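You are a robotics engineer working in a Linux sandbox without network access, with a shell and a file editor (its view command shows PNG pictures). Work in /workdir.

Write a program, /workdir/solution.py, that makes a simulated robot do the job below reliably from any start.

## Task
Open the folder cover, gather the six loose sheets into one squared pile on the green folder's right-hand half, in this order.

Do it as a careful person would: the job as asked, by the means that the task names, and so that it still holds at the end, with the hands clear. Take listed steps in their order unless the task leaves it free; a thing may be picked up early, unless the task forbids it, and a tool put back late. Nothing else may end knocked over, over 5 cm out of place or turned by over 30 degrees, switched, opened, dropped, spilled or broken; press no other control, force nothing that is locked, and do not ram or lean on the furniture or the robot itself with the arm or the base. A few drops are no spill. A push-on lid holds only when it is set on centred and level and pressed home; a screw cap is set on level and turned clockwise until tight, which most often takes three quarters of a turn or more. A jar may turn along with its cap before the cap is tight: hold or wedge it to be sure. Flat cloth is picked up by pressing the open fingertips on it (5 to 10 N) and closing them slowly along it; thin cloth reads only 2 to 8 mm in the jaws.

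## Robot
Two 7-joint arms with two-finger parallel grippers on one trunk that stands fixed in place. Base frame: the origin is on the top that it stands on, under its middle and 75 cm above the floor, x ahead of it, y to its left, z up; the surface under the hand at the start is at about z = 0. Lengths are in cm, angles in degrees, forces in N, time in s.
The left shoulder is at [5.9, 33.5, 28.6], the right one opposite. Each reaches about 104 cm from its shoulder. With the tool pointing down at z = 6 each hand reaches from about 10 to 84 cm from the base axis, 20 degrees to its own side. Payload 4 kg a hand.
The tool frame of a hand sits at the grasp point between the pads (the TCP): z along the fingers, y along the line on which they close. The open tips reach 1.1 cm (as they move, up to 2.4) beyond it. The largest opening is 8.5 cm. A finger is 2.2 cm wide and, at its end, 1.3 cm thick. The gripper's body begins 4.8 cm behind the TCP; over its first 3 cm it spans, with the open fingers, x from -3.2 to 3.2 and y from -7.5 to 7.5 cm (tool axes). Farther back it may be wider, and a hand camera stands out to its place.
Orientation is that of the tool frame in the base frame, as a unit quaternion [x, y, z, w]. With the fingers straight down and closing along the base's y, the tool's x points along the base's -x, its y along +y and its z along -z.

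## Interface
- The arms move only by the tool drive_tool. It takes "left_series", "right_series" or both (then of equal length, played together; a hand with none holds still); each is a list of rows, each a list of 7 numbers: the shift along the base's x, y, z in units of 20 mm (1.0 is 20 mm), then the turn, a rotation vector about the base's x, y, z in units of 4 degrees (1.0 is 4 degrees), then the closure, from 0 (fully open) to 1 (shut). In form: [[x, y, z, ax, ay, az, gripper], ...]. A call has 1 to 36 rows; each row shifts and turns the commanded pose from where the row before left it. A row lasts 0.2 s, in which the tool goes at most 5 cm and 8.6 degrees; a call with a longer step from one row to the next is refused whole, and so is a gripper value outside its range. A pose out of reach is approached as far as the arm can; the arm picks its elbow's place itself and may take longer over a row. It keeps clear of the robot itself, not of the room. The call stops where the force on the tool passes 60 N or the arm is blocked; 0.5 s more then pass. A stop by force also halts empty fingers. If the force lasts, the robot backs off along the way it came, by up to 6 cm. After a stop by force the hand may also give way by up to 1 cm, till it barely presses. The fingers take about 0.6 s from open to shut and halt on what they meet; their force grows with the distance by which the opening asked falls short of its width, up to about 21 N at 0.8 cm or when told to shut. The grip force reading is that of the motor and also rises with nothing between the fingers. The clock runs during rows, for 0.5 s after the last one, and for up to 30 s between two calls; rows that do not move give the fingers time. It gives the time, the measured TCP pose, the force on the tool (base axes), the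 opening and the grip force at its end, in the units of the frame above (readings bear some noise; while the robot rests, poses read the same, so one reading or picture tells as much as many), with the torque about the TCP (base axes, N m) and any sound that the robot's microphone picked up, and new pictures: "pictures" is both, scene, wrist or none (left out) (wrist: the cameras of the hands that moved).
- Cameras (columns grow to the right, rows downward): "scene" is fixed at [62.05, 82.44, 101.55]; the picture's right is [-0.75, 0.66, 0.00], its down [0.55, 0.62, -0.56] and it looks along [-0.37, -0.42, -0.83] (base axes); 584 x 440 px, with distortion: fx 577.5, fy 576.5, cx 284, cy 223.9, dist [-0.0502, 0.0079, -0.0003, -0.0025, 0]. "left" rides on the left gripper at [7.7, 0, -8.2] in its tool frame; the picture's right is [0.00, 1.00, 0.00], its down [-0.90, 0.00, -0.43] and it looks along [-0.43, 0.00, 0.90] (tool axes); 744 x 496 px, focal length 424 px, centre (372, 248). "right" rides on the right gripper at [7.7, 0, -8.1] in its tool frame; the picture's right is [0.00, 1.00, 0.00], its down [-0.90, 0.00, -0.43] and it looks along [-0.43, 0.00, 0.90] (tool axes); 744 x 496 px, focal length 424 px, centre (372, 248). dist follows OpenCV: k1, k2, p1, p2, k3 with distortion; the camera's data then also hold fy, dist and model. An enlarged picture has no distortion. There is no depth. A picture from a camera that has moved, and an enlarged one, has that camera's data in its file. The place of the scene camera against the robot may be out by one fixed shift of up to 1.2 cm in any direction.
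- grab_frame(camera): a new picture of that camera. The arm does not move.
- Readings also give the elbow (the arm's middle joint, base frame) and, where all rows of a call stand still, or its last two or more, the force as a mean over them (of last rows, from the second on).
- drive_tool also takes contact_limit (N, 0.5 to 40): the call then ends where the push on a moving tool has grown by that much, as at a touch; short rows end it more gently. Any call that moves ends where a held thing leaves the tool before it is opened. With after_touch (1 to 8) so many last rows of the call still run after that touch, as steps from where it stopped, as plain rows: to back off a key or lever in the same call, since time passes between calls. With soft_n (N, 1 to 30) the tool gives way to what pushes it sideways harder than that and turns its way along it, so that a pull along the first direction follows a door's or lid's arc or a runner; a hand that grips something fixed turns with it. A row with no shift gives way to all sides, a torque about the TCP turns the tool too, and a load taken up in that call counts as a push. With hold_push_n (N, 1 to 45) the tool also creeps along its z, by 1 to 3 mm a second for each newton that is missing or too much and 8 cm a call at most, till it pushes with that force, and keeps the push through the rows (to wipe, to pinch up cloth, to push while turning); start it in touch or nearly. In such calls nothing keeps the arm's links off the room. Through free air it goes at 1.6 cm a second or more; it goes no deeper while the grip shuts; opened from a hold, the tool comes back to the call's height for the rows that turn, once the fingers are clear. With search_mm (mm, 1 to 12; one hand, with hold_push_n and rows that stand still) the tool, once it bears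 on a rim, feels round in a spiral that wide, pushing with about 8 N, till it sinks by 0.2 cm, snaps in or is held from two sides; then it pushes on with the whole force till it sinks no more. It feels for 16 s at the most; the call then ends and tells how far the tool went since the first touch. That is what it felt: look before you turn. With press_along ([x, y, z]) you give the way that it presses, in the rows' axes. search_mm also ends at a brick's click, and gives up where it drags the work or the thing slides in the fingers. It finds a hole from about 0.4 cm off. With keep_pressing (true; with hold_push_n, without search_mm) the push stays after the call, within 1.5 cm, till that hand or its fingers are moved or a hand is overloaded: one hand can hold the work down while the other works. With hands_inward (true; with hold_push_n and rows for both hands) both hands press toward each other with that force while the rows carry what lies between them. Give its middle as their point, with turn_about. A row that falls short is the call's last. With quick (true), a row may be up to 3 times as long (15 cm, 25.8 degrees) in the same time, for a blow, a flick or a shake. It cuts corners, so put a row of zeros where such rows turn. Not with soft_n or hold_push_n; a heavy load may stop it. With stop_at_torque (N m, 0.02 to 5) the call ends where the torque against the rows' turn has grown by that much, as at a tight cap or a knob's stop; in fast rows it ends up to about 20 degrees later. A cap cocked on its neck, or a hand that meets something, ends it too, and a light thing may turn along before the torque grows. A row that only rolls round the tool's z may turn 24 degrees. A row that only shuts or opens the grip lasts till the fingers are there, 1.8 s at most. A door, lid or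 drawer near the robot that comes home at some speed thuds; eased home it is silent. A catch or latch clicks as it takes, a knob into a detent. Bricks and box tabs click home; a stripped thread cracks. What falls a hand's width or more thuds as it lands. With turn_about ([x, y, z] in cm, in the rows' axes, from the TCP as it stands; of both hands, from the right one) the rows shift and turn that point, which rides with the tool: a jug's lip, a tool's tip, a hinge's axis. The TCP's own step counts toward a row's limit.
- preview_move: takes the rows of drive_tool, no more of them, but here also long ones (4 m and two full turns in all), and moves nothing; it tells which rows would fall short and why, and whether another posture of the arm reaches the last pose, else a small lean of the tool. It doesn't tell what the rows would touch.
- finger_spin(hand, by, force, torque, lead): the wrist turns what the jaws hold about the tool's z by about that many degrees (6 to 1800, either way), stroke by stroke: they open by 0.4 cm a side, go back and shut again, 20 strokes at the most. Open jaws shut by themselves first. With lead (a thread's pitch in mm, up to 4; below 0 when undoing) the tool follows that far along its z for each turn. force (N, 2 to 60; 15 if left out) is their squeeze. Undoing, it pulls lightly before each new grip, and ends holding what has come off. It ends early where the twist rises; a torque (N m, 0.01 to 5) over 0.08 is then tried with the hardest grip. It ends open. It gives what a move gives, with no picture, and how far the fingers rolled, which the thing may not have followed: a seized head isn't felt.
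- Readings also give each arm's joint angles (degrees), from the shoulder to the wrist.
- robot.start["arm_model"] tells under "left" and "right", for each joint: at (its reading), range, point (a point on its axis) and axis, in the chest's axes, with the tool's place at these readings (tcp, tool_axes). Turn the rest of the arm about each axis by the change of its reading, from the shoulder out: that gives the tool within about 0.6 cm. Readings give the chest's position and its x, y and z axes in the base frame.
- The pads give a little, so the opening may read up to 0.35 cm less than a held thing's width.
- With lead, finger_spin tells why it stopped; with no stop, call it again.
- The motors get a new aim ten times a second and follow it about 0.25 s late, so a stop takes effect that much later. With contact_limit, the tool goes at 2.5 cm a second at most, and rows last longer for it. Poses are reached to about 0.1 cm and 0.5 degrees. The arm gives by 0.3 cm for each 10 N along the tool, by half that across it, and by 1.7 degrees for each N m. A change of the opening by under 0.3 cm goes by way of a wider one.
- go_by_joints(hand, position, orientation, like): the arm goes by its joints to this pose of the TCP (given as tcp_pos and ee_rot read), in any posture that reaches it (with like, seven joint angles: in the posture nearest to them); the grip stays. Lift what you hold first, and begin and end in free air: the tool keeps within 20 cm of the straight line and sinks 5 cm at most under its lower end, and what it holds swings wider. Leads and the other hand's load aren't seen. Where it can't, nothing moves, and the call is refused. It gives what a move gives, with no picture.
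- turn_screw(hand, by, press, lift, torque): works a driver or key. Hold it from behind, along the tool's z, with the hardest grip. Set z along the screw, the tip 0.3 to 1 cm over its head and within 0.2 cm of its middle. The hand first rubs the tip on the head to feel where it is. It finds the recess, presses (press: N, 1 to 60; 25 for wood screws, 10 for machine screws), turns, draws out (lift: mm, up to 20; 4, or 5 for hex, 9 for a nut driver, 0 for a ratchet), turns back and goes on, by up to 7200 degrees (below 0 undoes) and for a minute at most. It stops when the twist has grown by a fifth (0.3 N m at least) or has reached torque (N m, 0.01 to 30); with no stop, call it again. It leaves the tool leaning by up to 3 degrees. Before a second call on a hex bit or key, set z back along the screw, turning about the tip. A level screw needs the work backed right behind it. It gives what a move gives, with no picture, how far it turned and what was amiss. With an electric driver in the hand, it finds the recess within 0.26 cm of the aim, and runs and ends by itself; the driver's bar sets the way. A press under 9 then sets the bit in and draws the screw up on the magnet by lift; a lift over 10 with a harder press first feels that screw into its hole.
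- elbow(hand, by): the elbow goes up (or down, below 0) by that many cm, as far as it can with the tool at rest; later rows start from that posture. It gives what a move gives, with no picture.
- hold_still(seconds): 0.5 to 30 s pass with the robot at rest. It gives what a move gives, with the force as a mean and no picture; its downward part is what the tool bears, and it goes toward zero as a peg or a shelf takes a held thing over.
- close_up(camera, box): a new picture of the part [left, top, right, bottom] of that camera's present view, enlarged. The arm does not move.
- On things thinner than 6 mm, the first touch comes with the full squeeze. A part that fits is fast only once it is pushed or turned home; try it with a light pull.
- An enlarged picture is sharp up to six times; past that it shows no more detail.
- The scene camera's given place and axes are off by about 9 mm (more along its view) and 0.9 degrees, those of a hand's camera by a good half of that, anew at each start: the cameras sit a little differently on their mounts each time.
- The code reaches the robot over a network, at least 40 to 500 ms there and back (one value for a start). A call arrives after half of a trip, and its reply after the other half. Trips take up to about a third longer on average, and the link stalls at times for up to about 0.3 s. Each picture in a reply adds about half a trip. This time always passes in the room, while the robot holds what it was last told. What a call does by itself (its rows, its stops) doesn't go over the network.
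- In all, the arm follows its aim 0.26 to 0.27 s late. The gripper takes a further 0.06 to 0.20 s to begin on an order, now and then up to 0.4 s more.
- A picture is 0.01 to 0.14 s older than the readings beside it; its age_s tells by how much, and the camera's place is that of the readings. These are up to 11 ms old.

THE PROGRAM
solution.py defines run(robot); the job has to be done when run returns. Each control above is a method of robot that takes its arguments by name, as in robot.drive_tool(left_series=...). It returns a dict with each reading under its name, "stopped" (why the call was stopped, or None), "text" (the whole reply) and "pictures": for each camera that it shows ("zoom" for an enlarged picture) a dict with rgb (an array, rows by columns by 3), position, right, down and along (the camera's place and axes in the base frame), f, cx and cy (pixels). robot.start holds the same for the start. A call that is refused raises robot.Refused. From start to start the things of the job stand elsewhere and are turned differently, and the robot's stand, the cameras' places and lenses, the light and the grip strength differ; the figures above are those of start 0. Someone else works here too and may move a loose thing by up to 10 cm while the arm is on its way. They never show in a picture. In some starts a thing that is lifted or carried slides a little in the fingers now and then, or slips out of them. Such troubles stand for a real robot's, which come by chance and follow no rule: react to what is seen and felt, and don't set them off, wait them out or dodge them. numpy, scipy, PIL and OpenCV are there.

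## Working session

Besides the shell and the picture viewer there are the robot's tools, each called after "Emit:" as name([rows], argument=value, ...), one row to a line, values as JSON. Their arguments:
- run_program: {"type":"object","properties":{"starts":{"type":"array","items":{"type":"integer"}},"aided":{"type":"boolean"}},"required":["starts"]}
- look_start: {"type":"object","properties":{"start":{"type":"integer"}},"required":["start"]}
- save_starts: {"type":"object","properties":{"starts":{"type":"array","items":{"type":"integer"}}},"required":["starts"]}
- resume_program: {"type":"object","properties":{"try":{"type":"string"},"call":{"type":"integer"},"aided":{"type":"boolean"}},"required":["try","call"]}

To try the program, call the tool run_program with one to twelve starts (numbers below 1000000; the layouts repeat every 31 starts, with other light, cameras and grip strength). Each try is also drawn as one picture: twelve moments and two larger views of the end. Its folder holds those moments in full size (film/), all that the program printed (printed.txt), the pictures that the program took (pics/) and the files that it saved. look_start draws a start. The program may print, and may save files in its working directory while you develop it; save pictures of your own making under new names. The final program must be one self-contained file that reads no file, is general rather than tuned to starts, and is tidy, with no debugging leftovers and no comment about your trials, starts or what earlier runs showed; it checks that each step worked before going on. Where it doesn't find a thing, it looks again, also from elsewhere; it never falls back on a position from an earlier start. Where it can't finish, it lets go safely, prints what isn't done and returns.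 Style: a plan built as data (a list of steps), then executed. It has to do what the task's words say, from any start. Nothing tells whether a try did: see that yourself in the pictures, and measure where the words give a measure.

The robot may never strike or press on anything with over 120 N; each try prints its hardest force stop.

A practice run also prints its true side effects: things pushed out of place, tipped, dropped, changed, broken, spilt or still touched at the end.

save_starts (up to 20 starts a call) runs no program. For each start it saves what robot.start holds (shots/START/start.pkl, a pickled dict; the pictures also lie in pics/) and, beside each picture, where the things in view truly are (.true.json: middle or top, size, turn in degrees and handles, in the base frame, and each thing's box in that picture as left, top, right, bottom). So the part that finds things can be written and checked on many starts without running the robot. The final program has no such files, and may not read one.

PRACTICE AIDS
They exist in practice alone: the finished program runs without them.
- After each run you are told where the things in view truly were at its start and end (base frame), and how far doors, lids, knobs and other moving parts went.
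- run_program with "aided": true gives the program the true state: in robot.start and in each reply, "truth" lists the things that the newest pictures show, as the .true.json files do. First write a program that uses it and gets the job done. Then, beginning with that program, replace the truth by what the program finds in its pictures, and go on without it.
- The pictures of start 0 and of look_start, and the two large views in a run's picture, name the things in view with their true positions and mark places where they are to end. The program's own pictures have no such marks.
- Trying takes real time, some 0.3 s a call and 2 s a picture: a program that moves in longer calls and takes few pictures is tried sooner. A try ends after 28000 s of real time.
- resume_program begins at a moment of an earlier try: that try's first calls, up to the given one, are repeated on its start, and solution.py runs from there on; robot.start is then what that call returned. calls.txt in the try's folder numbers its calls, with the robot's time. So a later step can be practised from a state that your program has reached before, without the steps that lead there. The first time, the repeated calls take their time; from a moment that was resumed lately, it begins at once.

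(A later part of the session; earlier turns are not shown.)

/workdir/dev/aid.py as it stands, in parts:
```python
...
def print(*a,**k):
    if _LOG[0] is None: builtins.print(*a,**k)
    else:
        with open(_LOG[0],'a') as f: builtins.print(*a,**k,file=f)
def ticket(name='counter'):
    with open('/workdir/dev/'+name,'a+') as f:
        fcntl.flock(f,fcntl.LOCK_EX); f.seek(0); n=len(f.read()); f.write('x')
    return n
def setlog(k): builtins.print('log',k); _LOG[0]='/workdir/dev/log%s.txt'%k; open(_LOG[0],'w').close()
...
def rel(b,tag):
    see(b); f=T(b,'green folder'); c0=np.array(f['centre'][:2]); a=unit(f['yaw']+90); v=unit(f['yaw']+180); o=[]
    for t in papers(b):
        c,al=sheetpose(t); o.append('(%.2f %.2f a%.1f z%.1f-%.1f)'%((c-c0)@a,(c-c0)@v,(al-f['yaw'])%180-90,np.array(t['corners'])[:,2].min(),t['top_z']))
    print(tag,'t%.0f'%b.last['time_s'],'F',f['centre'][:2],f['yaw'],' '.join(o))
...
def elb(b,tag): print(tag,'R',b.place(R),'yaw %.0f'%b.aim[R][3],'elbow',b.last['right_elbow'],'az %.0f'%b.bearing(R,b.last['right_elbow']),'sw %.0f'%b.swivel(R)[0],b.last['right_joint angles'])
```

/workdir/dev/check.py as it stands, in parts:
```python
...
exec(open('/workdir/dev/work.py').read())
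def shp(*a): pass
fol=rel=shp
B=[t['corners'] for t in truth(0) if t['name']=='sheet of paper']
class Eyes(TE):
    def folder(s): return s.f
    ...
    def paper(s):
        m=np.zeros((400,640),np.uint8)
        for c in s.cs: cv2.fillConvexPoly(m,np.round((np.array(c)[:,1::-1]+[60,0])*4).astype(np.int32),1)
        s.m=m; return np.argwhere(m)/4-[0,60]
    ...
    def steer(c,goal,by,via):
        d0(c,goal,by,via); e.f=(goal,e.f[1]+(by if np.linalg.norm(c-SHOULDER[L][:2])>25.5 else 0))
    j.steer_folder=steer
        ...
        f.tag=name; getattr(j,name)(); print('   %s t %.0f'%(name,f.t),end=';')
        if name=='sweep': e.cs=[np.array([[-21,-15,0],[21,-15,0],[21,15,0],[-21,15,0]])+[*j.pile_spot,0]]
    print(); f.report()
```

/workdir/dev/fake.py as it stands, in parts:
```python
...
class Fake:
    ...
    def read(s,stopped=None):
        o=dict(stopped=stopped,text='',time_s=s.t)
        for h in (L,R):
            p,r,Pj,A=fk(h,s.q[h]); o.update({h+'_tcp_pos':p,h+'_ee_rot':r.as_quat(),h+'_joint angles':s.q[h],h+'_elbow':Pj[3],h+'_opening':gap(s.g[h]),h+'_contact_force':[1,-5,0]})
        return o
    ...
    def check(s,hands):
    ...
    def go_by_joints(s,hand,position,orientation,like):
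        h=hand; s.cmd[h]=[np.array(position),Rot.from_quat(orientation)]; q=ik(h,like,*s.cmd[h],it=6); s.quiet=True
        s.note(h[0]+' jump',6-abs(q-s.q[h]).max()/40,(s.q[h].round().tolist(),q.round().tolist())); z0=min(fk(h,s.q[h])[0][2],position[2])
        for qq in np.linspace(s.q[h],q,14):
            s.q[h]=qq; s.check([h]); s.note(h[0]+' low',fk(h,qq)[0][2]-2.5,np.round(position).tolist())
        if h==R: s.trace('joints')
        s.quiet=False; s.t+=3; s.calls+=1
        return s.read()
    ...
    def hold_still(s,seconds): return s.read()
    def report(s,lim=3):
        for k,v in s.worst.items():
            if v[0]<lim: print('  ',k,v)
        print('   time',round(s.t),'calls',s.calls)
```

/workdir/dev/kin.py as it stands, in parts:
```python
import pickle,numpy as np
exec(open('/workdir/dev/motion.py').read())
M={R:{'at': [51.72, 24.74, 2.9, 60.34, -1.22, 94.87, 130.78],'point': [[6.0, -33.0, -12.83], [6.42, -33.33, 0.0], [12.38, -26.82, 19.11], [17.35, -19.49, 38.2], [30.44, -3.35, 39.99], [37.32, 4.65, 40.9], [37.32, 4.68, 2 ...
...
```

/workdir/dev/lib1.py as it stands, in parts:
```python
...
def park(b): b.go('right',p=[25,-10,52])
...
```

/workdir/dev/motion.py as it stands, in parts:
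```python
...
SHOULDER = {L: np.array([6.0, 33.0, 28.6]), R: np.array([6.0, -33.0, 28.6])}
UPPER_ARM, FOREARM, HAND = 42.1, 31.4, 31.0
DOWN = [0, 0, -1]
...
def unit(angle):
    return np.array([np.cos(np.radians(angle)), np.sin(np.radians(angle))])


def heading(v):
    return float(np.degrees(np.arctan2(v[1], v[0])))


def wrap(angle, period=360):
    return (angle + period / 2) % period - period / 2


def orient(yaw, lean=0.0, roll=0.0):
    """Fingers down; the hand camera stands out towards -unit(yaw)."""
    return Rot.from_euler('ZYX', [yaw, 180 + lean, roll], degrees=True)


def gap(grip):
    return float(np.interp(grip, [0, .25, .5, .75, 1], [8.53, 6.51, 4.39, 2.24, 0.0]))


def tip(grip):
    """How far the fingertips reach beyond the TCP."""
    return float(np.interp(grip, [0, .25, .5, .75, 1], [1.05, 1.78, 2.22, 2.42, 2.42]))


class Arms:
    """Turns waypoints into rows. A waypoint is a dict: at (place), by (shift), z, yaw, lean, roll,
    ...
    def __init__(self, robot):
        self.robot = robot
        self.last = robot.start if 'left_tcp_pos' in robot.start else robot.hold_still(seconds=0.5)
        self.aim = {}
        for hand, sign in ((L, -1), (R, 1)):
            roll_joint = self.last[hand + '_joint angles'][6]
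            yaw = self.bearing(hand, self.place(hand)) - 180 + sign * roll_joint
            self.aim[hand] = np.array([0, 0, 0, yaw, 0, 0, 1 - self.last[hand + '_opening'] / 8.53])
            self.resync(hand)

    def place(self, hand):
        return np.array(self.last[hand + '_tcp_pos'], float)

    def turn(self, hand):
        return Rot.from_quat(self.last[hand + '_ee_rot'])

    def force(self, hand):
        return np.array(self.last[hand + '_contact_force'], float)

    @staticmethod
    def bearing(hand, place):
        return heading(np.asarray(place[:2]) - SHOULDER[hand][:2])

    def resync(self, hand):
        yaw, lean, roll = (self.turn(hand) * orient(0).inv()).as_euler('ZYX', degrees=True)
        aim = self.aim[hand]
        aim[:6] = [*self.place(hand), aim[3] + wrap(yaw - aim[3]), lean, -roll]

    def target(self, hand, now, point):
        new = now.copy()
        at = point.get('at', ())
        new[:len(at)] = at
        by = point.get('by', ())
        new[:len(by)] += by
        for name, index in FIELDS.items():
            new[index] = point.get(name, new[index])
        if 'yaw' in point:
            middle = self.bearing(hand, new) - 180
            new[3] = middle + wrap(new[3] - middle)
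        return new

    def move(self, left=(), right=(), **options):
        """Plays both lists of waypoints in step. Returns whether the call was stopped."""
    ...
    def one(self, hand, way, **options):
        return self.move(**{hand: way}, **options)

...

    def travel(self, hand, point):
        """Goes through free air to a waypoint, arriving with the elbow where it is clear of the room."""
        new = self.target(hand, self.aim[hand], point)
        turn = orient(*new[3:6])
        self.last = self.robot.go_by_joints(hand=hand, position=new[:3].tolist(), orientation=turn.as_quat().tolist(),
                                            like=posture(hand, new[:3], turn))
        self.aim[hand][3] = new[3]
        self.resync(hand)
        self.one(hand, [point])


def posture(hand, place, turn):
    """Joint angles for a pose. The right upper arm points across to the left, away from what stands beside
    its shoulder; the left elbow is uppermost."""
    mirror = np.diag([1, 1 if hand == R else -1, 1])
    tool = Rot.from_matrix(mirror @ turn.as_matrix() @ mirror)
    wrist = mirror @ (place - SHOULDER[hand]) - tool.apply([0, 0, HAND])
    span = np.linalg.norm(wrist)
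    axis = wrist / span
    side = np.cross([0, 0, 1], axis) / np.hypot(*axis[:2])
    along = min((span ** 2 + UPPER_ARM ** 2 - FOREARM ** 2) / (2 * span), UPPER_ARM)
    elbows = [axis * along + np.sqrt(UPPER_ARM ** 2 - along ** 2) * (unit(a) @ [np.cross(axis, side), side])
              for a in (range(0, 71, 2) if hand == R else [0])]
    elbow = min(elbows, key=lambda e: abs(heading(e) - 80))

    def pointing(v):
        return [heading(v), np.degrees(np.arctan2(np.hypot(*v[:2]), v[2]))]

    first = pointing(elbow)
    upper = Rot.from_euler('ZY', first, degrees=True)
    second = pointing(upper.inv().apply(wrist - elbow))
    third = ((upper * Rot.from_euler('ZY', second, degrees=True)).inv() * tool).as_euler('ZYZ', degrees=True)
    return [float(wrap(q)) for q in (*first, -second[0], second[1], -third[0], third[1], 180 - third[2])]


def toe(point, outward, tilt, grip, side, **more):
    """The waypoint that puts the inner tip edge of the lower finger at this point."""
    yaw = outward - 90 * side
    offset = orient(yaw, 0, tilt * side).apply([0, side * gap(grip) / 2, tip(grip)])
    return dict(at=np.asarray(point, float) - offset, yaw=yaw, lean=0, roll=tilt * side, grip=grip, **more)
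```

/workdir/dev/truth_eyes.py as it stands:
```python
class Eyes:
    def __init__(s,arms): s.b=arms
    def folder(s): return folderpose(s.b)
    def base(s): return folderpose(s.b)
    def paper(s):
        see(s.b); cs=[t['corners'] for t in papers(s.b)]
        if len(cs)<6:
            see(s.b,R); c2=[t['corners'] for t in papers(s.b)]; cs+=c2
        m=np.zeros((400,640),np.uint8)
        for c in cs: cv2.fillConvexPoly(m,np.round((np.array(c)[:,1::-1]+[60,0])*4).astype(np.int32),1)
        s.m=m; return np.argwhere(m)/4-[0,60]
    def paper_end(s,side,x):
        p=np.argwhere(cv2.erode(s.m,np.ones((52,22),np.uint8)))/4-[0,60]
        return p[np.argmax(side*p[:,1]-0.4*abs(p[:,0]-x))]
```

```bash
cd /workdir; python - <<'E'
s=open('dev/motion.py').read()
i=s.index("    def travel(self"); j=s.index("def toe(")
s=s[:i]+'''    def travel(self, hand, point):
        """Goes through free air to a waypoint, arriving with the elbow where it is clear of the room."""
        new = self.target(hand, self.aim[hand], point)
        turn = orient(*new[3:6])
        self.last = self.robot.go_by_joints(hand=hand, position=new[:3].tolist(), orientation=turn.as_quat().tolist(),
                                            like=posture(hand, new[:3], turn)[0])
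        self.aim[hand][3] = new[3]
        self.resync(hand)

    def mind_elbow(self):
        """Swings the right elbow back to its clear place while the tool rests."""
        by = posture(R, self.place(R), self.turn(R))[1] - self.last['right_elbow'][2]
        if abs(by) > 0.7:
            self.last = self.robot.elbow(hand=R, by=float(by))


def posture(hand, place, turn):
    """Joint angles for a pose, and the elbow's height. The right upper arm points across to the left, away
    from what stands beside its shoulder; the left elbow is uppermost."""
    mirror = np.diag([1, 1 if hand == R else -1, 1])
    tool = Rot.from_matrix(mirror @ turn.as_matrix() @ mirror)
    wrist = mirror @ (place - SHOULDER[hand]) - tool.apply([0, 0, HAND])
    span = np.linalg.norm(wrist)
    axis = wrist / span
    side = np.cross([0, 0, 1], axis) / np.hypot(*axis[:2])
    along = min((span ** 2 + UPPER_ARM ** 2 - FOREARM ** 2) / (2 * span), UPPER_ARM)
    elbows = [axis * along + np.sqrt(UPPER_ARM ** 2 - along ** 2) * (unit(a) @ [np.cross(axis, side), side])
              for a in (range(0, 81) if hand == R else [0])]
    elbow = min(elbows, key=lambda e: abs(heading(e) - 83))

    def pointing(v):
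        return [heading(v), np.degrees(np.arctan2(np.hypot(*v[:2]), v[2]))]

    first = pointing(elbow)
    upper = Rot.from_euler('ZY', first, degrees=True)
    second = pointing(upper.inv().apply(wrist - elbow))
    third = ((upper * Rot.from_euler('ZY', second, degrees=True)).inv() * tool).as_euler('ZYZ', degrees=True)
    joints = (*first, -second[0], second[1], -third[0], third[1], 180 - third[2])
    return [float(wrap(q)) for q in joints], SHOULDER[hand][2] + elbow[2]


'''+s[j:]
s=s.replace("""            middle = self.bearing(hand, new) - 180
            new[3] = middle + wrap(new[3] - middle)
""","""            new[3] = now[3] + wrap(new[3] - now[3])
""")
s=s.replace("""        self.aim = {}
        for hand, sign in ((L, -1), (R, 1)):
            roll_joint = self.last[hand + '_joint angles'][6]
            yaw = self.bearing(hand, self.place(hand)) - 180 + sign * roll_joint
            self.aim[hand] = np.array([0, 0, 0, yaw, 0, 0, 1 - self.last[hand + '_opening'] / 8.53])
            self.resync(hand)
""","""        self.aim = {hand: np.array([0, 0, 0, 0, 0, 0, 1 - self.last[hand + '_opening'] / 8.53]) for hand in (L, R)}
        for hand in (L, R):
            self.resync(hand)
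""")
s=s.replace("""    @staticmethod
    def bearing(hand, place):
        return heading(np.asarray(place[:2]) - SHOULDER[hand][:2])

""","").replace("        self.aim[hand][3] = new[3]\n","")
open('dev/motion.py','w').write(s)
E
cat > dev/work.py <<'E'
SHEET = np.array([29.7, 21.0])
FOLDER = np.array([30.8, 24.5])     # along the spine, across it
FOLDER_YAW = -90.0                  # from spine to free edge, once the folder is in its place
PILE_YAW = 10.0
HOVER = 9.0
UPRIGHT = dict(lean=0, roll=0)
SIDES = ((R, -1), (L, 1))
P = dict(force=12, over=0.1, lean=2, slow=1, turn=8, rate=0.9, arch=14.4)


class Job:
    def __init__(self, robot):
        self.arms = Arms(robot)
        self.eyes = Eyes(self.arms)
        self.pile_spot = self.base_spot = None

    # ---- small moves
    def rise(self, z=HOVER):
        low = {hand: [dict(z=z)] for hand in (L, R) if self.arms.aim[hand][2] < z - 0.3}
        if low:
            self.arms.move(**low)

    def land(self, spots, grip=0.0, surface=0.0, force=4):
        """Sets the fingertips of each hand down at its (place, yaw, lean) and lets them bear on the surface."""
        z = tip(grip) + surface
        poses = {hand: dict(at=[*place, HOVER], yaw=yaw, lean=lean, roll=0, grip=grip) for hand, (place, yaw, lean) in spots.items()}
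        for hand, pose in poses.items():
            self.arms.travel(hand, pose)
        self.arms.move(**{hand: [dict(pose, z=z + 0.8, rows=4), dict(z=z + 0.25, rows=2)] for hand, pose in poses.items()})
        self.slide(force, **{hand: [dict(rows=5)] for hand in spots})

    def slide(self, force, **ways):
        self.arms.move(**ways, hold_push_n=force, press_along=DOWN)

    # ---- making room
    def sweep(self):
        points = self.eyes.paper()
        middle = (points.min(0) + points.max(0)) / 2
        self.pile_spot = np.array([np.clip(middle[0] - 6, 34, 38), np.clip(middle[1] - 7, 3, 7)])
        self.base_spot = self.pile_spot + [-4, 33]
        ends = {hand: self.eyes.paper_end(side, middle[0]) for hand, side in SIDES}
        goal = self.pile_spot
        if self.arms.last['right_joint angles'][5] < 0:
            self.arms.travel(R, dict(z=40)); elb(self.arms, 'unflipped')
        self.land({hand: (ends[hand], -90, 0) for hand in ends}, surface=0.1); elb(self.arms, 'landed')
        shift = {hand: np.array([goal[0] - middle[0], goal[1] + side * 9 - ends[hand][1]]) for hand, side in SIDES}
        parts = int(np.linalg.norm(shift[R]) / 6) + 1
        rows = int(max(np.linalg.norm(s) for s in shift.values()) / parts / 1.2) + 2
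        for _ in range(parts):
            self.slide(3, **{hand: [dict(by=shift[hand] / parts, rows=rows)] for hand in shift})
            self.arms.mind_elbow(); elb(self.arms, 'minded')
        self.rise()
        shp(self.arms, 'swept')

    def steer_folder(self, centre, goal, by, via):
        """Slides the folder to the goal. On the way the hand stirs it round: a sliding thing is easily turned."""
        out = centre - SHOULDER[L][:2]
        offset = out / np.linalg.norm(out) * np.clip(26.5 - np.linalg.norm(out), 0, 9)
        if np.linalg.norm(offset) > 3:
            by = 0
        yaw = -150 - by / 2
        self.land({L: (centre + offset, yaw, 0)}, surface=0.45, force=P['turn'])
        offset = Rot.from_euler('z', by, degrees=True).apply([*offset, 0])[:2]
        way = []
        if abs(by) > 8:
            way.append(dict(at=via, rows=int(np.linalg.norm(via - centre) / 1.5) + 2))
            count = int(abs(by) / P['rate'] / 2) + 1
            way += [dict(at=via + [1.5, 3.5] * unit(45 * i), yaw=yaw + by * i / count) for i in range(count + 1)]
            centre = via
        way.append(dict(at=goal + offset, yaw=yaw + by, rows=int(np.linalg.norm(goal - centre) / 1.5) + 3))
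        self.slide(P['turn'], left=way)
        self.rise()
        fol(self.arms, 'steered by %.0f' % by)

    def place_folder(self):
        via = np.array([self.base_spot[0] + 1, max(46, self.eyes.paper()[:, 1].max() + 24.5)])
        for _ in range(6):
            centre, yaw = self.eyes.folder()
            by = wrap(FOLDER_YAW - yaw)
            if np.linalg.norm(self.base_spot - centre) < 1.5 and abs(by) < 3:
                return
            self.steer_folder(centre, self.base_spot, by, via)

    # ---- the cover
    def open_cover(self, tilt=10):
        arms = self.arms
        centre, yaw = self.eyes.folder()
        out, along = unit(yaw), unit(yaw + 90)
        hinge = centre - out * FOLDER[1] / 2
        grip, near, far = 0.5, -11, 6

        def arc(offset, radius, angle):
            return np.array([*(hinge + along * offset + out * radius * unit(angle)[0]), 0.3 + radius * unit(angle)[1]])

        def lifter(point, tilt, **more):
            return toe(point, yaw, tilt, grip, 1, **more)

        def receiver(radius, angle, grip):
            return dict(at=arc(far, radius, angle), yaw=yaw - 90, grip=grip, roll=np.interp(angle, [70, 90, 150], [20, 0, -32]))

        edge = hinge + out * 25.8 + along * near
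        self.land({L: (hinge - out * 2.3 + along * (near + 6), yaw, 0)}, force=5)
        arms.travel(R, lifter([*edge, HOVER - 2], tilt)); elb(arms, 'lifter')
        arms.one(L, [dict(rows=2)], hold_push_n=5, keep_pressing=True)
        hinge = hinge - out * 1.2
        arms.one(R, [lifter([*edge, 0.8], tilt, rows=4), lifter([*edge, 0.3], tilt, rows=2)])
        self.slide(2, right=[dict(rows=5), dict(by=-out * 3.0, rows=14), dict(rows=2)])
        fol(arms, 'in')
        arms.one(R, [dict(by=[*(-out * 0.1), 1.0], rows=6), dict(rows=2)])
        fol(arms, 'up')
        if arms.force(R)[:2] @ out < 1.5:
            arms.resync(L)
            arms.move([dict(by=[*-out, 8])], [dict(by=[*(out * 2), 6])])
            return False
        point = arms.place(R) + arms.turn(R).apply([0, gap(grip) / 2, tip(grip)])
        arms.one(R, [lifter(point + [*(-out * 0.2), 0.5], 32, rows=6), lifter(arc(near, 23.3, 5), 35, rows=4)]); elb(arms, 'tilted')
        arms.mind_elbow(); fol(arms, 'minded'); elb(arms, 'minded')
        arms.one(R, [lifter(arc(near, 23, 8), 45, rows=4), lifter(arc(near, 22.5, 15), 45, rows=3)])
        arms.resync(L)
        arms.one(L, [dict(by=[*-out, 3]), dict(at=[*(hinge - out * 6 + along * far), 20]),
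                     dict(at=[*(hinge - out * 2 + along * far), 34], yaw=yaw - 90, grip=0.3)])
        arms.one(R, [lifter(arc(near, 22.2, angle), 45) for angle in range(20, 71, 5)]); elb(arms, '70'); fol(arms, '70')
        arms.one(L, [receiver(31, 70, 0.3), receiver(23.5, 70, 0.3), receiver(23.5, 70, 0.55), dict(rows=2)])
        arms.one(R, [dict(by=[*(out * 3.5), 3.5]), dict(by=[*(out * 15), 0], roll=15)])
        arms.one(L, [receiver(23.5, angle, 0.55) for angle in range(75, 156, 5)]
                 + [toe(arc(far, 22.8, angle), yaw + 180, 32, 0.55, -1) for angle in (163, 168, 172, 175, 177, 178.5)])
        arms.one(L, [dict(by=-out * 2.3, rows=6), dict(by=[0, 0, 6], roll=-10), dict(z=15, roll=0)])
        fol(arms, 'open')
        return True

    # ---- squaring
    def fences(self, centre, axis, half, grip=0.0):
        """The hands stand as two fences on either side of the paper, leaning a little towards it."""
        left = (axis, -P['lean']) if abs(axis) < 45 else (axis + 180, P['lean'])
        reach = unit(axis) * (half + 1.1)
        self.land({R: (centre - reach, axis + 180, -P['lean']), L: (centre + reach, *left)}, grip=grip, force=6)

    def close_in(self, centre, axis, half, force=None):
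        travel = max(np.linalg.norm(self.arms.place(hand)[:2] - centre - side * unit(axis) * (half + 1.1)) for hand, side in SIDES)
        self.slide(force or P['force'], **{hand: [dict(), dict(at=centre + side * unit(axis) * (half + 1.1), rows=int(travel / 0.5) + 2), dict(rows=2)]
                                  for hand, side in SIDES})

    def spread(self, centre, axis, half):
        """Opens the fingers of both fences along a circle: this turns each sheet square to them."""
        grips = np.linspace(0.6, 0, 11)
        reach = np.sqrt((half - P['over']) ** 2 + 5.07 ** 2 - np.array([gap(g) / 2 + 0.8 for g in grips]) ** 2)
        self.close_in(centre, axis, reach[0])
        self.slide(P['force'], **{hand: [dict(at=centre + side * unit(axis) * (r + 1.1), by=[0, 0, tip(g) - tip(before)], grip=g, rows=P['slow'])
                                         for before, g, r in zip(grips, grips[1:], reach[1:])] + [dict(rows=2)]
                                  for hand, side in SIDES})

    def let_go(self, axis, by=1.0):
        self.slide(4, **{hand: [dict(by=side * unit(axis) * by, rows=4)] for hand, side in SIDES})
        self.rise()

    def extent(self):
        axes = np.array([unit(PILE_YAW), unit(PILE_YAW + 90)])
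        points = self.eyes.paper() @ axes.T
        low, high = points.min(0), points.max(0)
        return (low + high) / 2 @ axes, (high - low) / 2

    def square(self):
        X, Y = PILE_YAW, PILE_YAW + 90
        centre, half = self.extent()
        self.fences(centre, Y, half[1] + 1.2, 0.6); elb(self.arms, 'yfence')
        centre = centre + unit(Y) * ((self.pile_spot - centre) @ unit(Y))
        self.spread(centre, Y, 10.5); shp(self.arms, 'spread Y')
        self.let_go(Y)
        centre, half = self.extent()
        self.fences(centre, X, half[0] + 1.2)
        centre = self.pile_spot
        self.close_in(centre, X, 16, 6); shp(self.arms, 'x plain')
        self.let_go(X)
        for axis, size, start in ((X, 14.85, 17.2), (Y, 10.5, 14.5)):
            self.fences(centre, axis, start, 0.6)
            self.spread(centre, axis, size); shp(self.arms, 'spread %d' % axis)
            self.let_go(axis)
        for axis, size in ((X, 14.85), (Y, 10.5)):
            self.fences(centre, axis, size + 2.5)
            self.close_in(centre, axis, size - P['over']); shp(self.arms, 'plain %d' % axis)
            self.let_go(axis)
        shp(self.arms, 'free')
        self.pile = centre

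    # ---- onto the folder
    def transfer(self):
        arms = self.arms
        centre, yaw = self.eyes.base()
        out, along = unit(yaw), unit(yaw + 90)
        corner = centre + out * FOLDER[1] / 2 + along * FOLDER[0] / 2
        u, v = unit(PILE_YAW), unit(PILE_YAW + 90)
        entry = corner - u * (SHEET[0] / 2 - 4) - v * SHEET[1] / 2
        self.fences(self.pile, PILE_YAW, 16.5)
        self.close_in(self.pile, PILE_YAW, P['arch']); rel(arms, 'arched')
        for shift, tag in ((-1.5, 'near'), (3.5, 'entered')):
            self.close_in(entry + v * shift, PILE_YAW, P['arch'], 5); rel(arms, tag)
        self.let_go(PILE_YAW, 1.4); rel(arms, 'flat')
        self.land({L: (centre - out * 16.5 + along * 3, yaw, 0)}, surface=0.1, force=8)
        pile, angle = entry + v * 3.5, PILE_YAW

        def spot(c, a):
            return c - unit(a) * 6 - unit(a + 90) * 7.5
        arms.one(L, [dict(rows=2)], hold_push_n=8, keep_pressing=True)
        self.land({R: (spot(pile, angle), angle - 90, 0)}, surface=0.4)
        rows = int(np.linalg.norm(centre - pile) / 0.8) + 2
        self.slide(3, right=[dict(), dict(at=spot(centre, yaw + 90), yaw=yaw, rows=rows), dict()]); elb(arms, 'dragged')
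        arms.resync(L)
        self.rise(); rel(arms, 'dragged')
        arms.travel(R, dict(at=[24, 0, 26], yaw=180, **UPRIGHT)); rel(arms, 'end')
E
sed -i 's/^fol=rel=shp/fol=rel=elb=shp/' dev/check.py
sed -i "s/^def elb(b,tag):.*/def elb(b,tag): print('   ',tag,'t%.0f'%b.last['time_s'],'R',b.place(R),np.round(b.last['right_joint angles']),'L',b.place(L),np.round(b.last['left_joint angles']))/" dev/aid.py
sed -i "s/np.linalg.norm(c-SHOULDER\[L\]\[:2\])>25.5/np.linalg.norm(c-SHOULDER[L][:2])>23.5/" dev/check.py
sed -i "s/def report(s,lim=3)/def report(s,lim=2)/; s/            if v\[0\]<lim: print/            if v[0]<lim and 'jump' not in k[1]: print/" dev/fake.py
(python dev/check.py 0 28 3 > /tmp/c1.txt 2>&1 & python dev/check.py 1 9 15 > /tmp/c2.txt 2>&1; wait); cat /tmp/c1.txt /tmp/c2.txt
```

```text
start 0 (0, 0)
   sweep t 20;   place_folder t 48;   open_cover t 92;   square t 195;   transfer t 244;
   ('sweep', 'r rmon') (-1.7, ('upper', [44.0, -11.0, 9.0]))
   ('sweep', 'r pole') (1.4, ('upper', [37.0, -2.0, 1.0]))
   ('open_cover', 'r rmon') (-5.2, ('upper', [22.0, 31.0, 9.0]))
   ('square', 'r rmon') (0.3, ('upper', [20.0, 4.0, 1.0]))
   ('square', 'l keyb') (1.3, ('body', [62.0, 11.0, 1.0]))
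   ('transfer', 'r rmon') (1.5, ('upper', [22.0, 4.0, 1.0]))
   ('transfer', 'r pole') (1.9, ('upper', [29.0, 26.0, 2.0]))
   time 244 calls 96
start 28 (-5, -20)
   sweep t 31;   place_folder t 64;   open_cover t 109;   square t 212;   transfer t 260;
   ('sweep', 'r pole') (0.5, ('upper', [34.0, -6.0, 1.0]))
   ('sweep', 'r joint') (1.2, (np.int64(6), 114, [37.0, 6.0, 40.0]))
   ('place_folder', 'l joint') (-3.9, (np.int64(4), 147, [29.0, 36.0, 2.0]))
   ('open_cover', 'l joint') (-0.3, (np.int64(4), 143, [25.0, 51.0, 9.0]))
   ('open_cover', 'r pole') (1.2, ('upper', [19.0, 24.0, 10.0]))
   ('square', 'r pole') (1.6, ('upper', [36.0, -9.0, 9.0]))
   ('square', 'l keyb') (-0.1, ('tip', [59.0, 7.0, 1.0]))
   ('transfer', 'r pole') (0.2, ('upper', [24.0, 0.0, 26.0]))
   ('transfer', 'l lmon') (-0.2, ('body', [33.0, 52.0, 9.0]))
   time 260 calls 103
start 3 (5, 5)
   sweep t 20;   place_folder t 46;   open_cover t 91;   square t 194;   transfer t 242;
   ('sweep', 'r rmon') (1.0, ('upper', [48.0, -6.0, 9.0]))
   ('sweep', 'r pole') (1.9, ('upper', [38.0, -2.0, 1.0]))
   ('open_cover', 'r rmon') (-3.7, ('upper', [23.0, 31.0, 7.0]))
   ('square', 'r rmon') (0.5, ('wrist', [42.0, -13.0, 3.0]))
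   ('square', 'r rstand') (0.1, ('tip', [42.0, -13.0, 3.0]))
   ('square', 'r low') (1.9, [13.0, 3.0, 9.0])
   time 242 calls 95
start 1 (5, 5)
   sweep t 20;   place_folder t 42;   open_cover t 86;   square t 189;   transfer t 237;
   ('sweep', 'r rmon') (1.5, ('upper', [48.0, -6.0, 9.0]))
   ('sweep', 'r pole') (1.9, ('upper', [38.0, -2.0, 1.0]))
   ('open_cover', 'r rmon') (-3.7, ('upper', [23.0, 31.0, 7.0]))
   ('square', 'r rmon') (0.5, ('wrist', [42.0, -13.0, 3.0]))
   ('square', 'r rstand') (0.1, ('tip', [42.0, -13.0, 3.0]))
   ('square', 'r low') (1.9, [13.0, 3.0, 9.0])
   time 237 calls 94
start 9 (0, -20)
   sweep t 26;   place_folder t 60;   open_cover t 104;   square t 207;   transfer t 256;
   ('square', 'l keyb') (1.3, ('body', [62.0, 7.0, 1.0]))
   ('transfer', 'r pole') (0.8, ('upper', [28.0, 26.0, 2.0]))
   ('transfer', 'l lmon') (1.8, ('body', [36.0, 52.0, 9.0]))
   time 256 calls 101
start 15 (5, -20)
   sweep t 26;   place_folder t 56;   open_cover t 101;   square t 203;   transfer t 252;
   ('open_cover', 'r low') (1.7, [23.0, 24.0, 10.0])
   ('transfer', 'r pole') (0.9, ('upper', [29.0, 25.0, 2.0]))
   time 252 calls 100
```

```bash
cd /workdir; TR=sweep,open_cover python dev/check.py 0 | grep -v "^   (" 
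```

```text
start 0 (0, 0)
      sweep joints [ 44. -11.   9.] [ 76.  68.  91. 108. -69.  85. 122.] mon 1.4 pole 8.4
      sweep drive [ 44. -11.   1.] [ 75.  75.  84. 111. -78.  80. 125.] mon 1.2 pole 9.0
      sweep drive [ 44. -11.   1.] [ 75.  75.  84. 111. -78.  80. 125.] mon 1.2 pole 9.0
      sweep drive [40. -7.  1.] [ 82.  76.  85. 111. -78.  80. 118.] mon 2.8 pole 5.3
      sweep elbow [40. -7.  1.] [ 82.  79.  89. 111. -80.  85. 118.] mon 2.8 pole 5.1
      sweep drive [37. -2.  1.] [ 89.  79.  89. 110. -81.  85. 111.] mon 4.1 pole 1.4
      sweep elbow [37. -2.  1.] [ 84.  63.  68. 110. -69.  63. 105.] mon 3.4 pole 3.7
      sweep drive [37. -2.  9.] [ 87.  56.  76. 107. -59.  69.  99.] mon 3.9 pole 2.1
   sweep t 20;   place_folder t 48;      open_cover joints [22. 28. 10.] [ 83.  48.  18.  75. -22.  50. -59.] mon 3.1 pole 4.1
      open_cover drive [22. 28.  3.] [ 82.  54.  16.  77. -24.  43. -57.] mon 2.9 pole 4.6
      open_cover drive [22. 31.  3.] [ 83.  57.  17.  70. -24.  47. -59.] mon 3.0 pole 4.3
      open_cover drive [22. 31.  4.] [ 83.  56.  17.  69. -23.  48. -60.] mon 3.1 pole 4.2
      open_cover drive [22. 30.  5.] [ 60.  49. -16.  98. -34.   1. -34.] mon -2.4 pole 15.8
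      open_cover drive [22. 31.  9.] [ 47.  51. -35. 104. -27. -13. -32.] mon -5.2 pole 17.8
      open_cover drive [22. 45. 24.] [ 75.  45.   3.  68. -31.  27. -51.] mon 1.4 pole 8.2
      open_cover drive [22. 27. 28.] [ 81.  34.  16.  67. -16.  66. -64.] mon 3.0 pole 7.0
   open_cover t 92;   square t 195;   transfer t 244;
   time 244 calls 96
```

```bash
cd /workdir; python - <<'E'
s=open('dev/work.py').read()
i=s.index("    def sweep(self):"); j=s.index("    def steer_folder")
s=s[:i]+'''    def sweep(self):
        arms = self.arms
        points = self.eyes.paper()
        middle = (points.min(0) + points.max(0)) / 2
        self.base_spot = np.clip(middle + [-10, 26], [31, 38], [34, 40])
        self.pile_spot = self.base_spot + [4, -33]
        if arms.last['right_joint angles'][5] < 0:
            arms.travel(R, dict(z=40)); elb(arms, 'unflipped')
        arms.travel(R, dict(at=[20, -12, 50], yaw=-90, **UPRIGHT)); elb(arms, 'parked')
        for _ in range(4):
            points = self.eyes.paper()
            excess = {side: (side * (points[:, 1] - self.pile_spot[1])).max() - 12.5 for side in (-1, 1)}
            side = -1 if excess[-1] > 2.5 else 1
            if excess[side] < 3.5 - (side < 0):
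                break
            spot = self.eyes.paper_end(side, points[:, 0].mean())
            shift = np.array([self.pile_spot[0] - spot[0], -side * excess[side]])
            self.land({L: (spot, -90, 0)}, surface=0.1)
            self.slide(3, left=[dict(by=shift, rows=int(np.linalg.norm(shift) / 1.2) + 2)])
            self.rise()
            shp(arms, 'swept %s by %s' % (spot, shift))

'''+s[j:]
s=s.replace("hinge - out * 2.3 + along * (near + 6)","hinge - out * 2.3 + along * (near + 8)")
i=s.index("        arms.one(R, [lifter(point + [*(-out * 0.2)"); j=s.index("        arms.resync(L)\n        arms.one(L, [dict(by=[*-out, 3])")
s=s[:i]+'''        hinge = hinge + out * ((point[:2] - hinge) @ out - 23.95)
        for angle, radius, tilt in ((3, 23.85, 18), (5, 23.6, 25), (10, 23.2, 31), (18, 22.7, 36)):
            arms.one(R, [lifter(arc(near, radius, angle), tilt, rows=4)]); elb(arms, 'tilted')
            arms.mind_elbow(); fol(arms, 'minded')
'''+s[j:]
s=s.replace("[lifter(arc(near, 22.2, angle), 45) for angle in range(20, 71, 5)]","[lifter(arc(near, 22.2, angle), 32 + angle / 5) for angle in range(25, 71, 5)]")
s=s.replace("        self.land({L: (centre - out * 16.5","        arms.one(L, [dict(at=centre + along * 8)])\n        self.land({L: (centre - out * 16.5")
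s=s.replace("dict(at=[24, 0, 26], yaw=180, **UPRIGHT)","dict(at=[20, -5, 40], yaw=-90, **UPRIGHT)")
open('dev/work.py','w').write(s)
s=open('dev/check.py').read()
s=s.replace("def shp(*a): pass\nfol=rel=elb=shp","def fol(*a): pass\nrel=elb=fol\ndef shp(a,tag):\n    if tag.startswith('swept'):\n        e.n=getattr(e,'n',0)+1; e.cs=e.cs.copy(); y=e.cs[:,:,1].mean(1); e.cs[:,:,1]+=(np.clip(y,j.pile_spot[1],99 if e.n==1 else j.pile_spot[1])-y)[:,None]")
s=s.replace("[[-21,-15,0],[21,-15,0],[21,15,0],[-21,15,0]]","[[-19,-15,0],[21,-11,0],[19,15,0],[-21,11,0]]")
open('dev/check.py','w').write(s)
E
(TR=open_cover python dev/check.py 0 > /tmp/c1.txt 2>&1;  python dev/check.py 28 >> /tmp/c1.txt 2>&1) & python dev/check.py 1 9 > /tmp/c2.txt 2>&1; wait; cat /tmp/c1.txt /tmp/c2.txt
```

```text
start 0 (0, 0)
   sweep t 27;   place_folder t 54;      open_cover joints [22. 28. 10.] [ 83.  48.  18.  75. -22.  50. -59.] mon 3.1 pole 4.1
      open_cover drive [22. 28.  3.] [ 82.  54.  16.  77. -24.  43. -57.] mon 2.9 pole 4.6
      open_cover drive [22. 31.  3.] [ 83.  57.  17.  70. -24.  47. -59.] mon 3.0 pole 4.3
      open_cover drive [22. 31.  4.] [ 83.  56.  17.  69. -23.  48. -60.] mon 3.1 pole 4.2
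      open_cover drive [22. 31.  4.] [ 80.  52.  13.  80. -27.  34. -53.] mon 2.5 pole 5.8
      open_cover drive [22. 31.  5.] [ 75.  49.   5.  88. -31.  22. -46.] mon 1.4 pole 8.5
      open_cover drive [22. 31.  7.] [ 69.  46.  -3.  93. -34.  13. -40.] mon -0.1 pole 11.5
      open_cover drive [22. 32. 10.] [ 64.  44. -10.  95. -35.   9. -37.] mon -1.2 pole 13.8
      open_cover drive [22. 45. 24.] [ 75.  45.   3.  69. -33.  25. -49.] mon 1.3 pole 8.5
      open_cover drive [22. 27. 28.] [ 81.  34.  17.  67. -16.  66. -64.] mon 3.1 pole 6.9
   open_cover t 99;   square t 200;   transfer t 251;
   ('sweep', 'r rmon') (1.5, ('upper', [20.0, -12.0, 50.0]))
   ('sweep', 'r joint') (-11.7, (np.int64(6), 127, [20.0, -12.0, 50.0]))
   ('open_cover', 'r rmon') (-1.2, ('upper', [22.0, 32.0, 10.0]))
   ('open_cover', 'r pole') (-1.7, ('upper', [22.0, 28.0, 10.0]))
   ('open_cover', 'r joint') (-11.7, (np.int64(6), 127, [22.0, 28.0, 10.0]))
   ('square', 'r rmon') (0.8, ('upper', [20.0, 4.0, 1.0]))
   ('transfer', 'r rmon') (1.5, ('upper', [22.0, 4.0, 1.0]))
   ('transfer', 'r pole') (-5.3, ('upper', [20.0, -5.0, 40.0]))
   ('transfer', 'r joint') (0.7, (np.int64(6), 114, [20.0, -5.0, 40.0]))
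   ('transfer', 'l joint') (-4.5, (np.int64(7), 178, [36.0, 56.0, 9.0]))
   time 251 calls 101
start 28 (-5, -20)
   sweep t 30;   place_folder t 63;   open_cover t 108;   square t 209;   transfer t 259;
   ('sweep', 'r pole') (-0.3, ('upper', [20.0, -12.0, 50.0]))
   ('sweep', 'r joint') (-11.7, (np.int64(6), 127, [20.0, -12.0, 50.0]))
   ('sweep', 'l lmon') (-2.6, ('body', [38.0, -31.0, 9.0]))
   ('sweep', 'l joint') (-7.0, (np.int64(4), 15, [38.0, -31.0, 9.0]))
   ('place_folder', 'l joint') (-1.6, (np.int64(4), 145, [30.0, 38.0, 2.0]))
   ('open_cover', 'l joint') (1.8, (np.int64(4), 141, [28.0, 53.0, 9.0]))
   ('open_cover', 'r pole') (-0.9, ('upper', [20.0, 26.0, 10.0]))
   ('open_cover', 'r joint') (-11.7, (np.int64(6), 127, [20.0, 26.0, 10.0]))
   ('square', 'r pole') (1.6, ('upper', [37.0, -7.0, 9.0]))
   ('square', 'l lmon') (0.4, ('cam', [32.0, 22.0, 9.0]))
   ('square', 'l keyb') (0.8, ('body', [58.0, 9.0, 1.0]))
   ('transfer', 'r pole') (-5.2, ('fore', [20.0, -5.0, 40.0]))
   ('transfer', 'r joint') (0.7, (np.int64(6), 114, [20.0, -5.0, 40.0]))
   ('transfer', 'l lmon') (1.1, ('wrist', [54.0, 20.0, 1.0]))
   ('transfer', 'l joint') (-2.2, (np.int64(7), 175, [39.0, 38.0, 9.0]))
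   time 259 calls 103
start 1 (5, 5)
   sweep t 28;   place_folder t 50;   open_cover t 99;   square t 200;   transfer t 250;
   ('sweep', 'r joint') (-11.7, (np.int64(6), 127, [20.0, -12.0, 50.0]))
   ('open_cover', 'r pole') (-1.9, ('upper', [23.0, 28.0, 10.0]))
   ('open_cover', 'r joint') (-11.7, (np.int64(6), 127, [23.0, 28.0, 10.0]))
   ('square', 'r rstand') (1.4, ('tip', [41.0, -10.0, 3.0]))
   ('square', 'r pole') (-0.2, ('upper', [41.0, -10.0, 9.0]))
   ('transfer', 'r pole') (-5.5, ('upper', [20.0, -5.0, 40.0]))
   ('transfer', 'r joint') (0.7, (np.int64(6), 114, [20.0, -5.0, 40.0]))
   ('transfer', 'l joint') (-5.0, (np.int64(7), 178, [42.0, 40.0, 9.0]))
   time 250 calls 102
start 9 (0, -20)
   sweep t 27;   place_folder t 60;   open_cover t 110;   square t 211;   transfer t 261;
   ('sweep', 'r joint') (-11.7, (np.int64(6), 127, [20.0, -12.0, 50.0]))
   ('sweep', 'arms') (-7.9, ('fore', 'wrist', [46.0, -32.0, 2.0], [20.0, -12.0, 50.0]))
   ('sweep', 'l lmon') (-2.7, ('body', [44.0, -31.0, 9.0]))
   ('sweep', 'l keyb') (0.0, ('cam', [46.0, -32.0, 1.0]))
   ('sweep', 'l mouse') (-0.4, ('cam', [46.0, -32.0, 1.0]))
   ('sweep', 'l pole') (-4.1, ('wrist', [46.0, -32.0, 2.0]))
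   ('sweep', 'l column') (-8.6, ('wrist', [43.0, 19.0, 9.0]))
   ('sweep', 'l joint') (-5807.8, (np.int64(4), 5951, [46.0, -32.0, 1.0]))
   ('sweep', 'l low') (-34.9, [43.0, 19.0, 9.0])
   ('sweep', 'l ikerr') (-1692.9, [46.0, -32.0, 1.0])
   ('open_cover', 'r pole') (-1.2, ('upper', [22.0, 26.0, 10.0]))
   ('open_cover', 'r joint') (-11.7, (np.int64(6), 127, [22.0, 26.0, 10.0]))
   ('square', 'r pole') (-0.4, ('upper', [40.0, -12.0, 9.0]))
   ('transfer', 'r pole') (-5.2, ('upper', [20.0, -5.0, 40.0]))
   ('transfer', 'r joint') (0.7, (np.int64(6), 114, [20.0, -5.0, 40.0]))
   ('transfer', 'l joint') (-1.8, (np.int64(7), 175, [36.0, 54.0, 9.0]))
   time 261 calls 104
```

```bash
cd /workdir; python - <<'E'
s=open('dev/work.py').read()
s=s.replace("FOLDER_YAW = -90.0","FOLDER_YAW = -100.0").replace("PILE_YAW = 10.0","PILE_YAW = 0.0")
s=s.replace("arms.travel(R, dict(at=[20, -12, 50], yaw=-90, **UPRIGHT)); elb(arms, 'parked')","self.park()")
s=s.replace("arms.travel(R, dict(at=[20, -5, 40], yaw=-90, **UPRIGHT)); rel","self.park(); rel")
s=s.replace("    def land(self","    def park(self):\n        self.arms.travel(R, dict(at=[17, 0, 16], yaw=-180, **UPRIGHT)); elb(self.arms, 'parked')\n\n    def land(self")
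s=s.replace("""            self.land({L: (spot, -90, 0)}, surface=0.1)
            self.slide(3, left=[dict(by=shift, rows=int(np.linalg.norm(shift) / 1.2) + 2)])
            self.rise()
""","""            hand = L if np.linalg.norm(spot - SHOULDER[L][:2]) < 64 else R
            self.land({hand: (spot, -90, 0)}, surface=0.1)
            self.slide(3, **{hand: [dict(by=shift, rows=int(np.linalg.norm(shift) / 1.2) + 2)]})
            self.rise()
            if hand == R:
                self.park()
""")
s=s.replace("grip, near, far = 0.5, -11, 6","grip, near, far = 0.5, -11, 5")
s=s.replace("[20, 0, -32]","[20, 0, -22]").replace("yaw + 180, 32, 0.55, -1","yaw + 180, 22, 0.55, -1").replace("dict(by=-out * 2.3, rows=6)","dict(by=-out * 1.8, rows=6)")
s=s.replace("        arms.one(L, [dict(at=centre + along * 8)])\n","        arms.travel(L, dict(at=[*(centre + along * 6 + out * 14), 12], yaw=yaw))\n")
s=s.replace("arms.mind_elbow(); fol(arms, 'minded')","fol(arms, 'minded')")
s=s.replace("[31, 38], [34, 40]","[32, 38], [34, 40]").replace("self.base_spot + [4, -33]","self.base_spot + [3, -33]")
open('dev/work.py','w').write(s)
E
(TR=open_cover python dev/check.py 0 > /tmp/c1.txt 2>&1;  python dev/check.py 28 >> /tmp/c1.txt 2>&1) & python dev/check.py 1 9 > /tmp/c2.txt 2>&1; wait; cat /tmp/c1.txt /tmp/c2.txt
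```

```text
start 0 (0, 0)
   sweep t 27;   place_folder t 53;      open_cover joints [20. 30. 10.] [ 83.  50.  13.  71. -14.  51. -78.] mon 3.1 pole 4.0
      open_cover drive [20. 30.  3.] [ 83.  55.  12.  73. -15.  43. -77.] mon 3.0 pole 4.3
      open_cover drive [21. 33.  3.] [ 82.  59.  12.  65. -15.  48. -78.] mon 3.0 pole 4.4
      open_cover drive [21. 33.  4.] [ 83.  58.  12.  64. -15.  49. -78.] mon 3.0 pole 4.4
      open_cover drive [21. 33.  4.] [ 82.  53.  10.  77. -16.  33. -75.] mon 2.9 pole 4.7
      open_cover drive [21. 33.  5.] [ 80.  50.   7.  86. -18.  21. -72.] mon 2.5 pole 5.7
      open_cover drive [21. 33.  7.] [ 78.  47.   3.  91. -19.  12. -69.] mon 2.0 pole 6.9
      open_cover drive [21. 34. 10.] [ 76.  44.  -0.  93. -19.   7. -68.] mon 1.5 pole 7.9
      open_cover drive [23. 47. 24.] [ 80.  47.   8.  65. -19.  23. -73.] mon 2.6 pole 5.6
      open_cover drive [20. 29. 28.] [ 84.  36.  14.  64. -11.  67. -80.] mon 3.4 pole 5.3
   open_cover t 98;   square t 199;   transfer t 250;
   ('sweep', 'r rmon') (1.5, ('upper', [17.0, 0.0, 16.0]))
   ('open_cover', 'arms') (1.5, ('wrist', 'cam', [39.0, 44.0, 22.0], [23.0, 46.0, 26.0]))
   ('open_cover', 'r rmon') (1.5, ('upper', [21.0, 34.0, 10.0]))
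   ('square', 'r rmon') (0.8, ('upper', [19.0, 7.0, 1.0]))
   ('square', 'l lmon') (1.2, ('cam', [36.0, 24.0, 9.0]))
   ('transfer', 'r rmon') (1.8, ('upper', [21.0, 7.0, 1.0]))
   time 250 calls 101
start 28 (-5, -20)
   sweep t 33;   place_folder t 64;   open_cover t 109;   square t 210;   transfer t 260;
   ('sweep', 'r pole') (-1.1, ('upper', [35.0, -2.0, 9.0]))
   ('sweep', 'r joint') (1.2, (np.int64(6), 114, [37.0, 6.0, 40.0]))
   ('place_folder', 'l joint') (0.2, (np.int64(4), 143, [31.0, 38.0, 2.0]))
   ('open_cover', 'arms') (1.5, ('wrist', 'cam', [38.0, 43.0, 22.0], [22.0, 44.0, 26.0]))
   ('square', 'r pole') (1.8, ('upper', [12.0, 5.0, 9.0]))
   ('square', 'l lmon') (-3.5, ('cam', [35.0, 22.0, 9.0]))
   ('square', 'l keyb') (1.2, ('body', [58.0, 5.0, 1.0]))
   time 260 calls 103
start 1 (5, 5)
   sweep t 28;   place_folder t 49;   open_cover t 94;   square t 195;   transfer t 245;
   ('open_cover', 'arms') (1.5, ('wrist', 'cam', [40.0, 45.0, 22.0], [24.0, 46.0, 26.0]))
   ('square', 'r rstand') (1.6, ('tip', [37.0, -10.0, 3.0]))
   time 245 calls 100
start 9 (0, -20)
   sweep t 30;   place_folder t 62;   open_cover t 108;   square t 208;   transfer t 259;
   ('sweep', 'r pole') (-0.2, ('upper', [17.0, 0.0, 16.0]))
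   ('open_cover', 'arms') (1.5, ('wrist', 'cam', [39.0, 43.0, 22.0], [23.0, 44.0, 26.0]))
   ('square', 'r pole') (1.7, ('upper', [36.0, -8.0, 9.0]))
   ('square', 'l lmon') (0.4, ('cam', [36.0, 22.0, 9.0]))
   time 259 calls 103
```

```bash
cd /workdir; python - <<'E'
s=open('dev/work.py').read()
s=s.replace("grip, near, far = 0.5, -11, 5","grip, near, far = 0.5, -11, 6")
s=s.replace("dict(z=15, roll=0)])","dict(z=12, roll=0), dict(at=hinge)])")
s=s.replace("""            self.land({hand: (spot, -90, 0)}, surface=0.1)
""","""            if hand == R:
                shift *= min(1, 14 / np.linalg.norm(shift))
            self.land({hand: (spot, -90, 0)}, surface=0.1)
""").replace("for _ in range(4):\n            points = self.eyes.paper()\n            excess","for i in range(5):\n            points = self.eyes.paper()\n            excess")
s=s.replace("side = -1 if excess[-1] > 2.5 else 1","side = -1 if excess[-1] > 2.5 and not (i == 0 and P['plus'] and excess[1] > 3.5) else 1").replace("P = dict(","P = dict(plus=0, ")
open('dev/work.py','w').write(s)
E
cat > solution.py <<'E'
for _f in ('motion','aid','truth_eyes','work'): exec(open('/workdir/dev/%s.py'%_f).read())
VAR=[dict(),dict(plus=1,rate=0.6,force=18),dict(rate=1.3,force=8,slow=2),dict(plus=1,turn=14,lean=0),dict(turn=4,lean=5),dict(plus=1,force=18,lean=5,slow=2)]
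def run(robot):
    k=ticket(); setlog(k); P.update(VAR[k%len(VAR)]); print(P)
    j=Job(robot); shp(j.arms,'start'); fol(j.arms,'start')
    try:
        j.sweep(); j.place_folder()
        if j.open_cover() or j.open_cover(): j.square(); j.transfer()
    except robot.Refused as e: print('REFUSED',e,j.arms.aim)
E
rm -f dev/counter dev/log*.txt; python dev/check.py 28 | tail -12
```

```text
start 28 (-5, -20)
   sweep t 30;   place_folder t 61;   open_cover t 108;   square t 209;   transfer t 259;
   ('sweep', 'r joint') (1.2, (np.int64(6), 114, [37.0, 6.0, 40.0]))
   ('place_folder', 'l joint') (0.2, (np.int64(4), 143, [31.0, 38.0, 2.0]))
   ('open_cover', 'l lmon') (1.3, ('cam', [44.0, 69.0, 14.0]))
   ('square', 'r pole') (1.8, ('upper', [12.0, 5.0, 9.0]))
   ('square', 'l keyb') (1.2, ('body', [58.0, 5.0, 1.0]))
   time 259 calls 103
```

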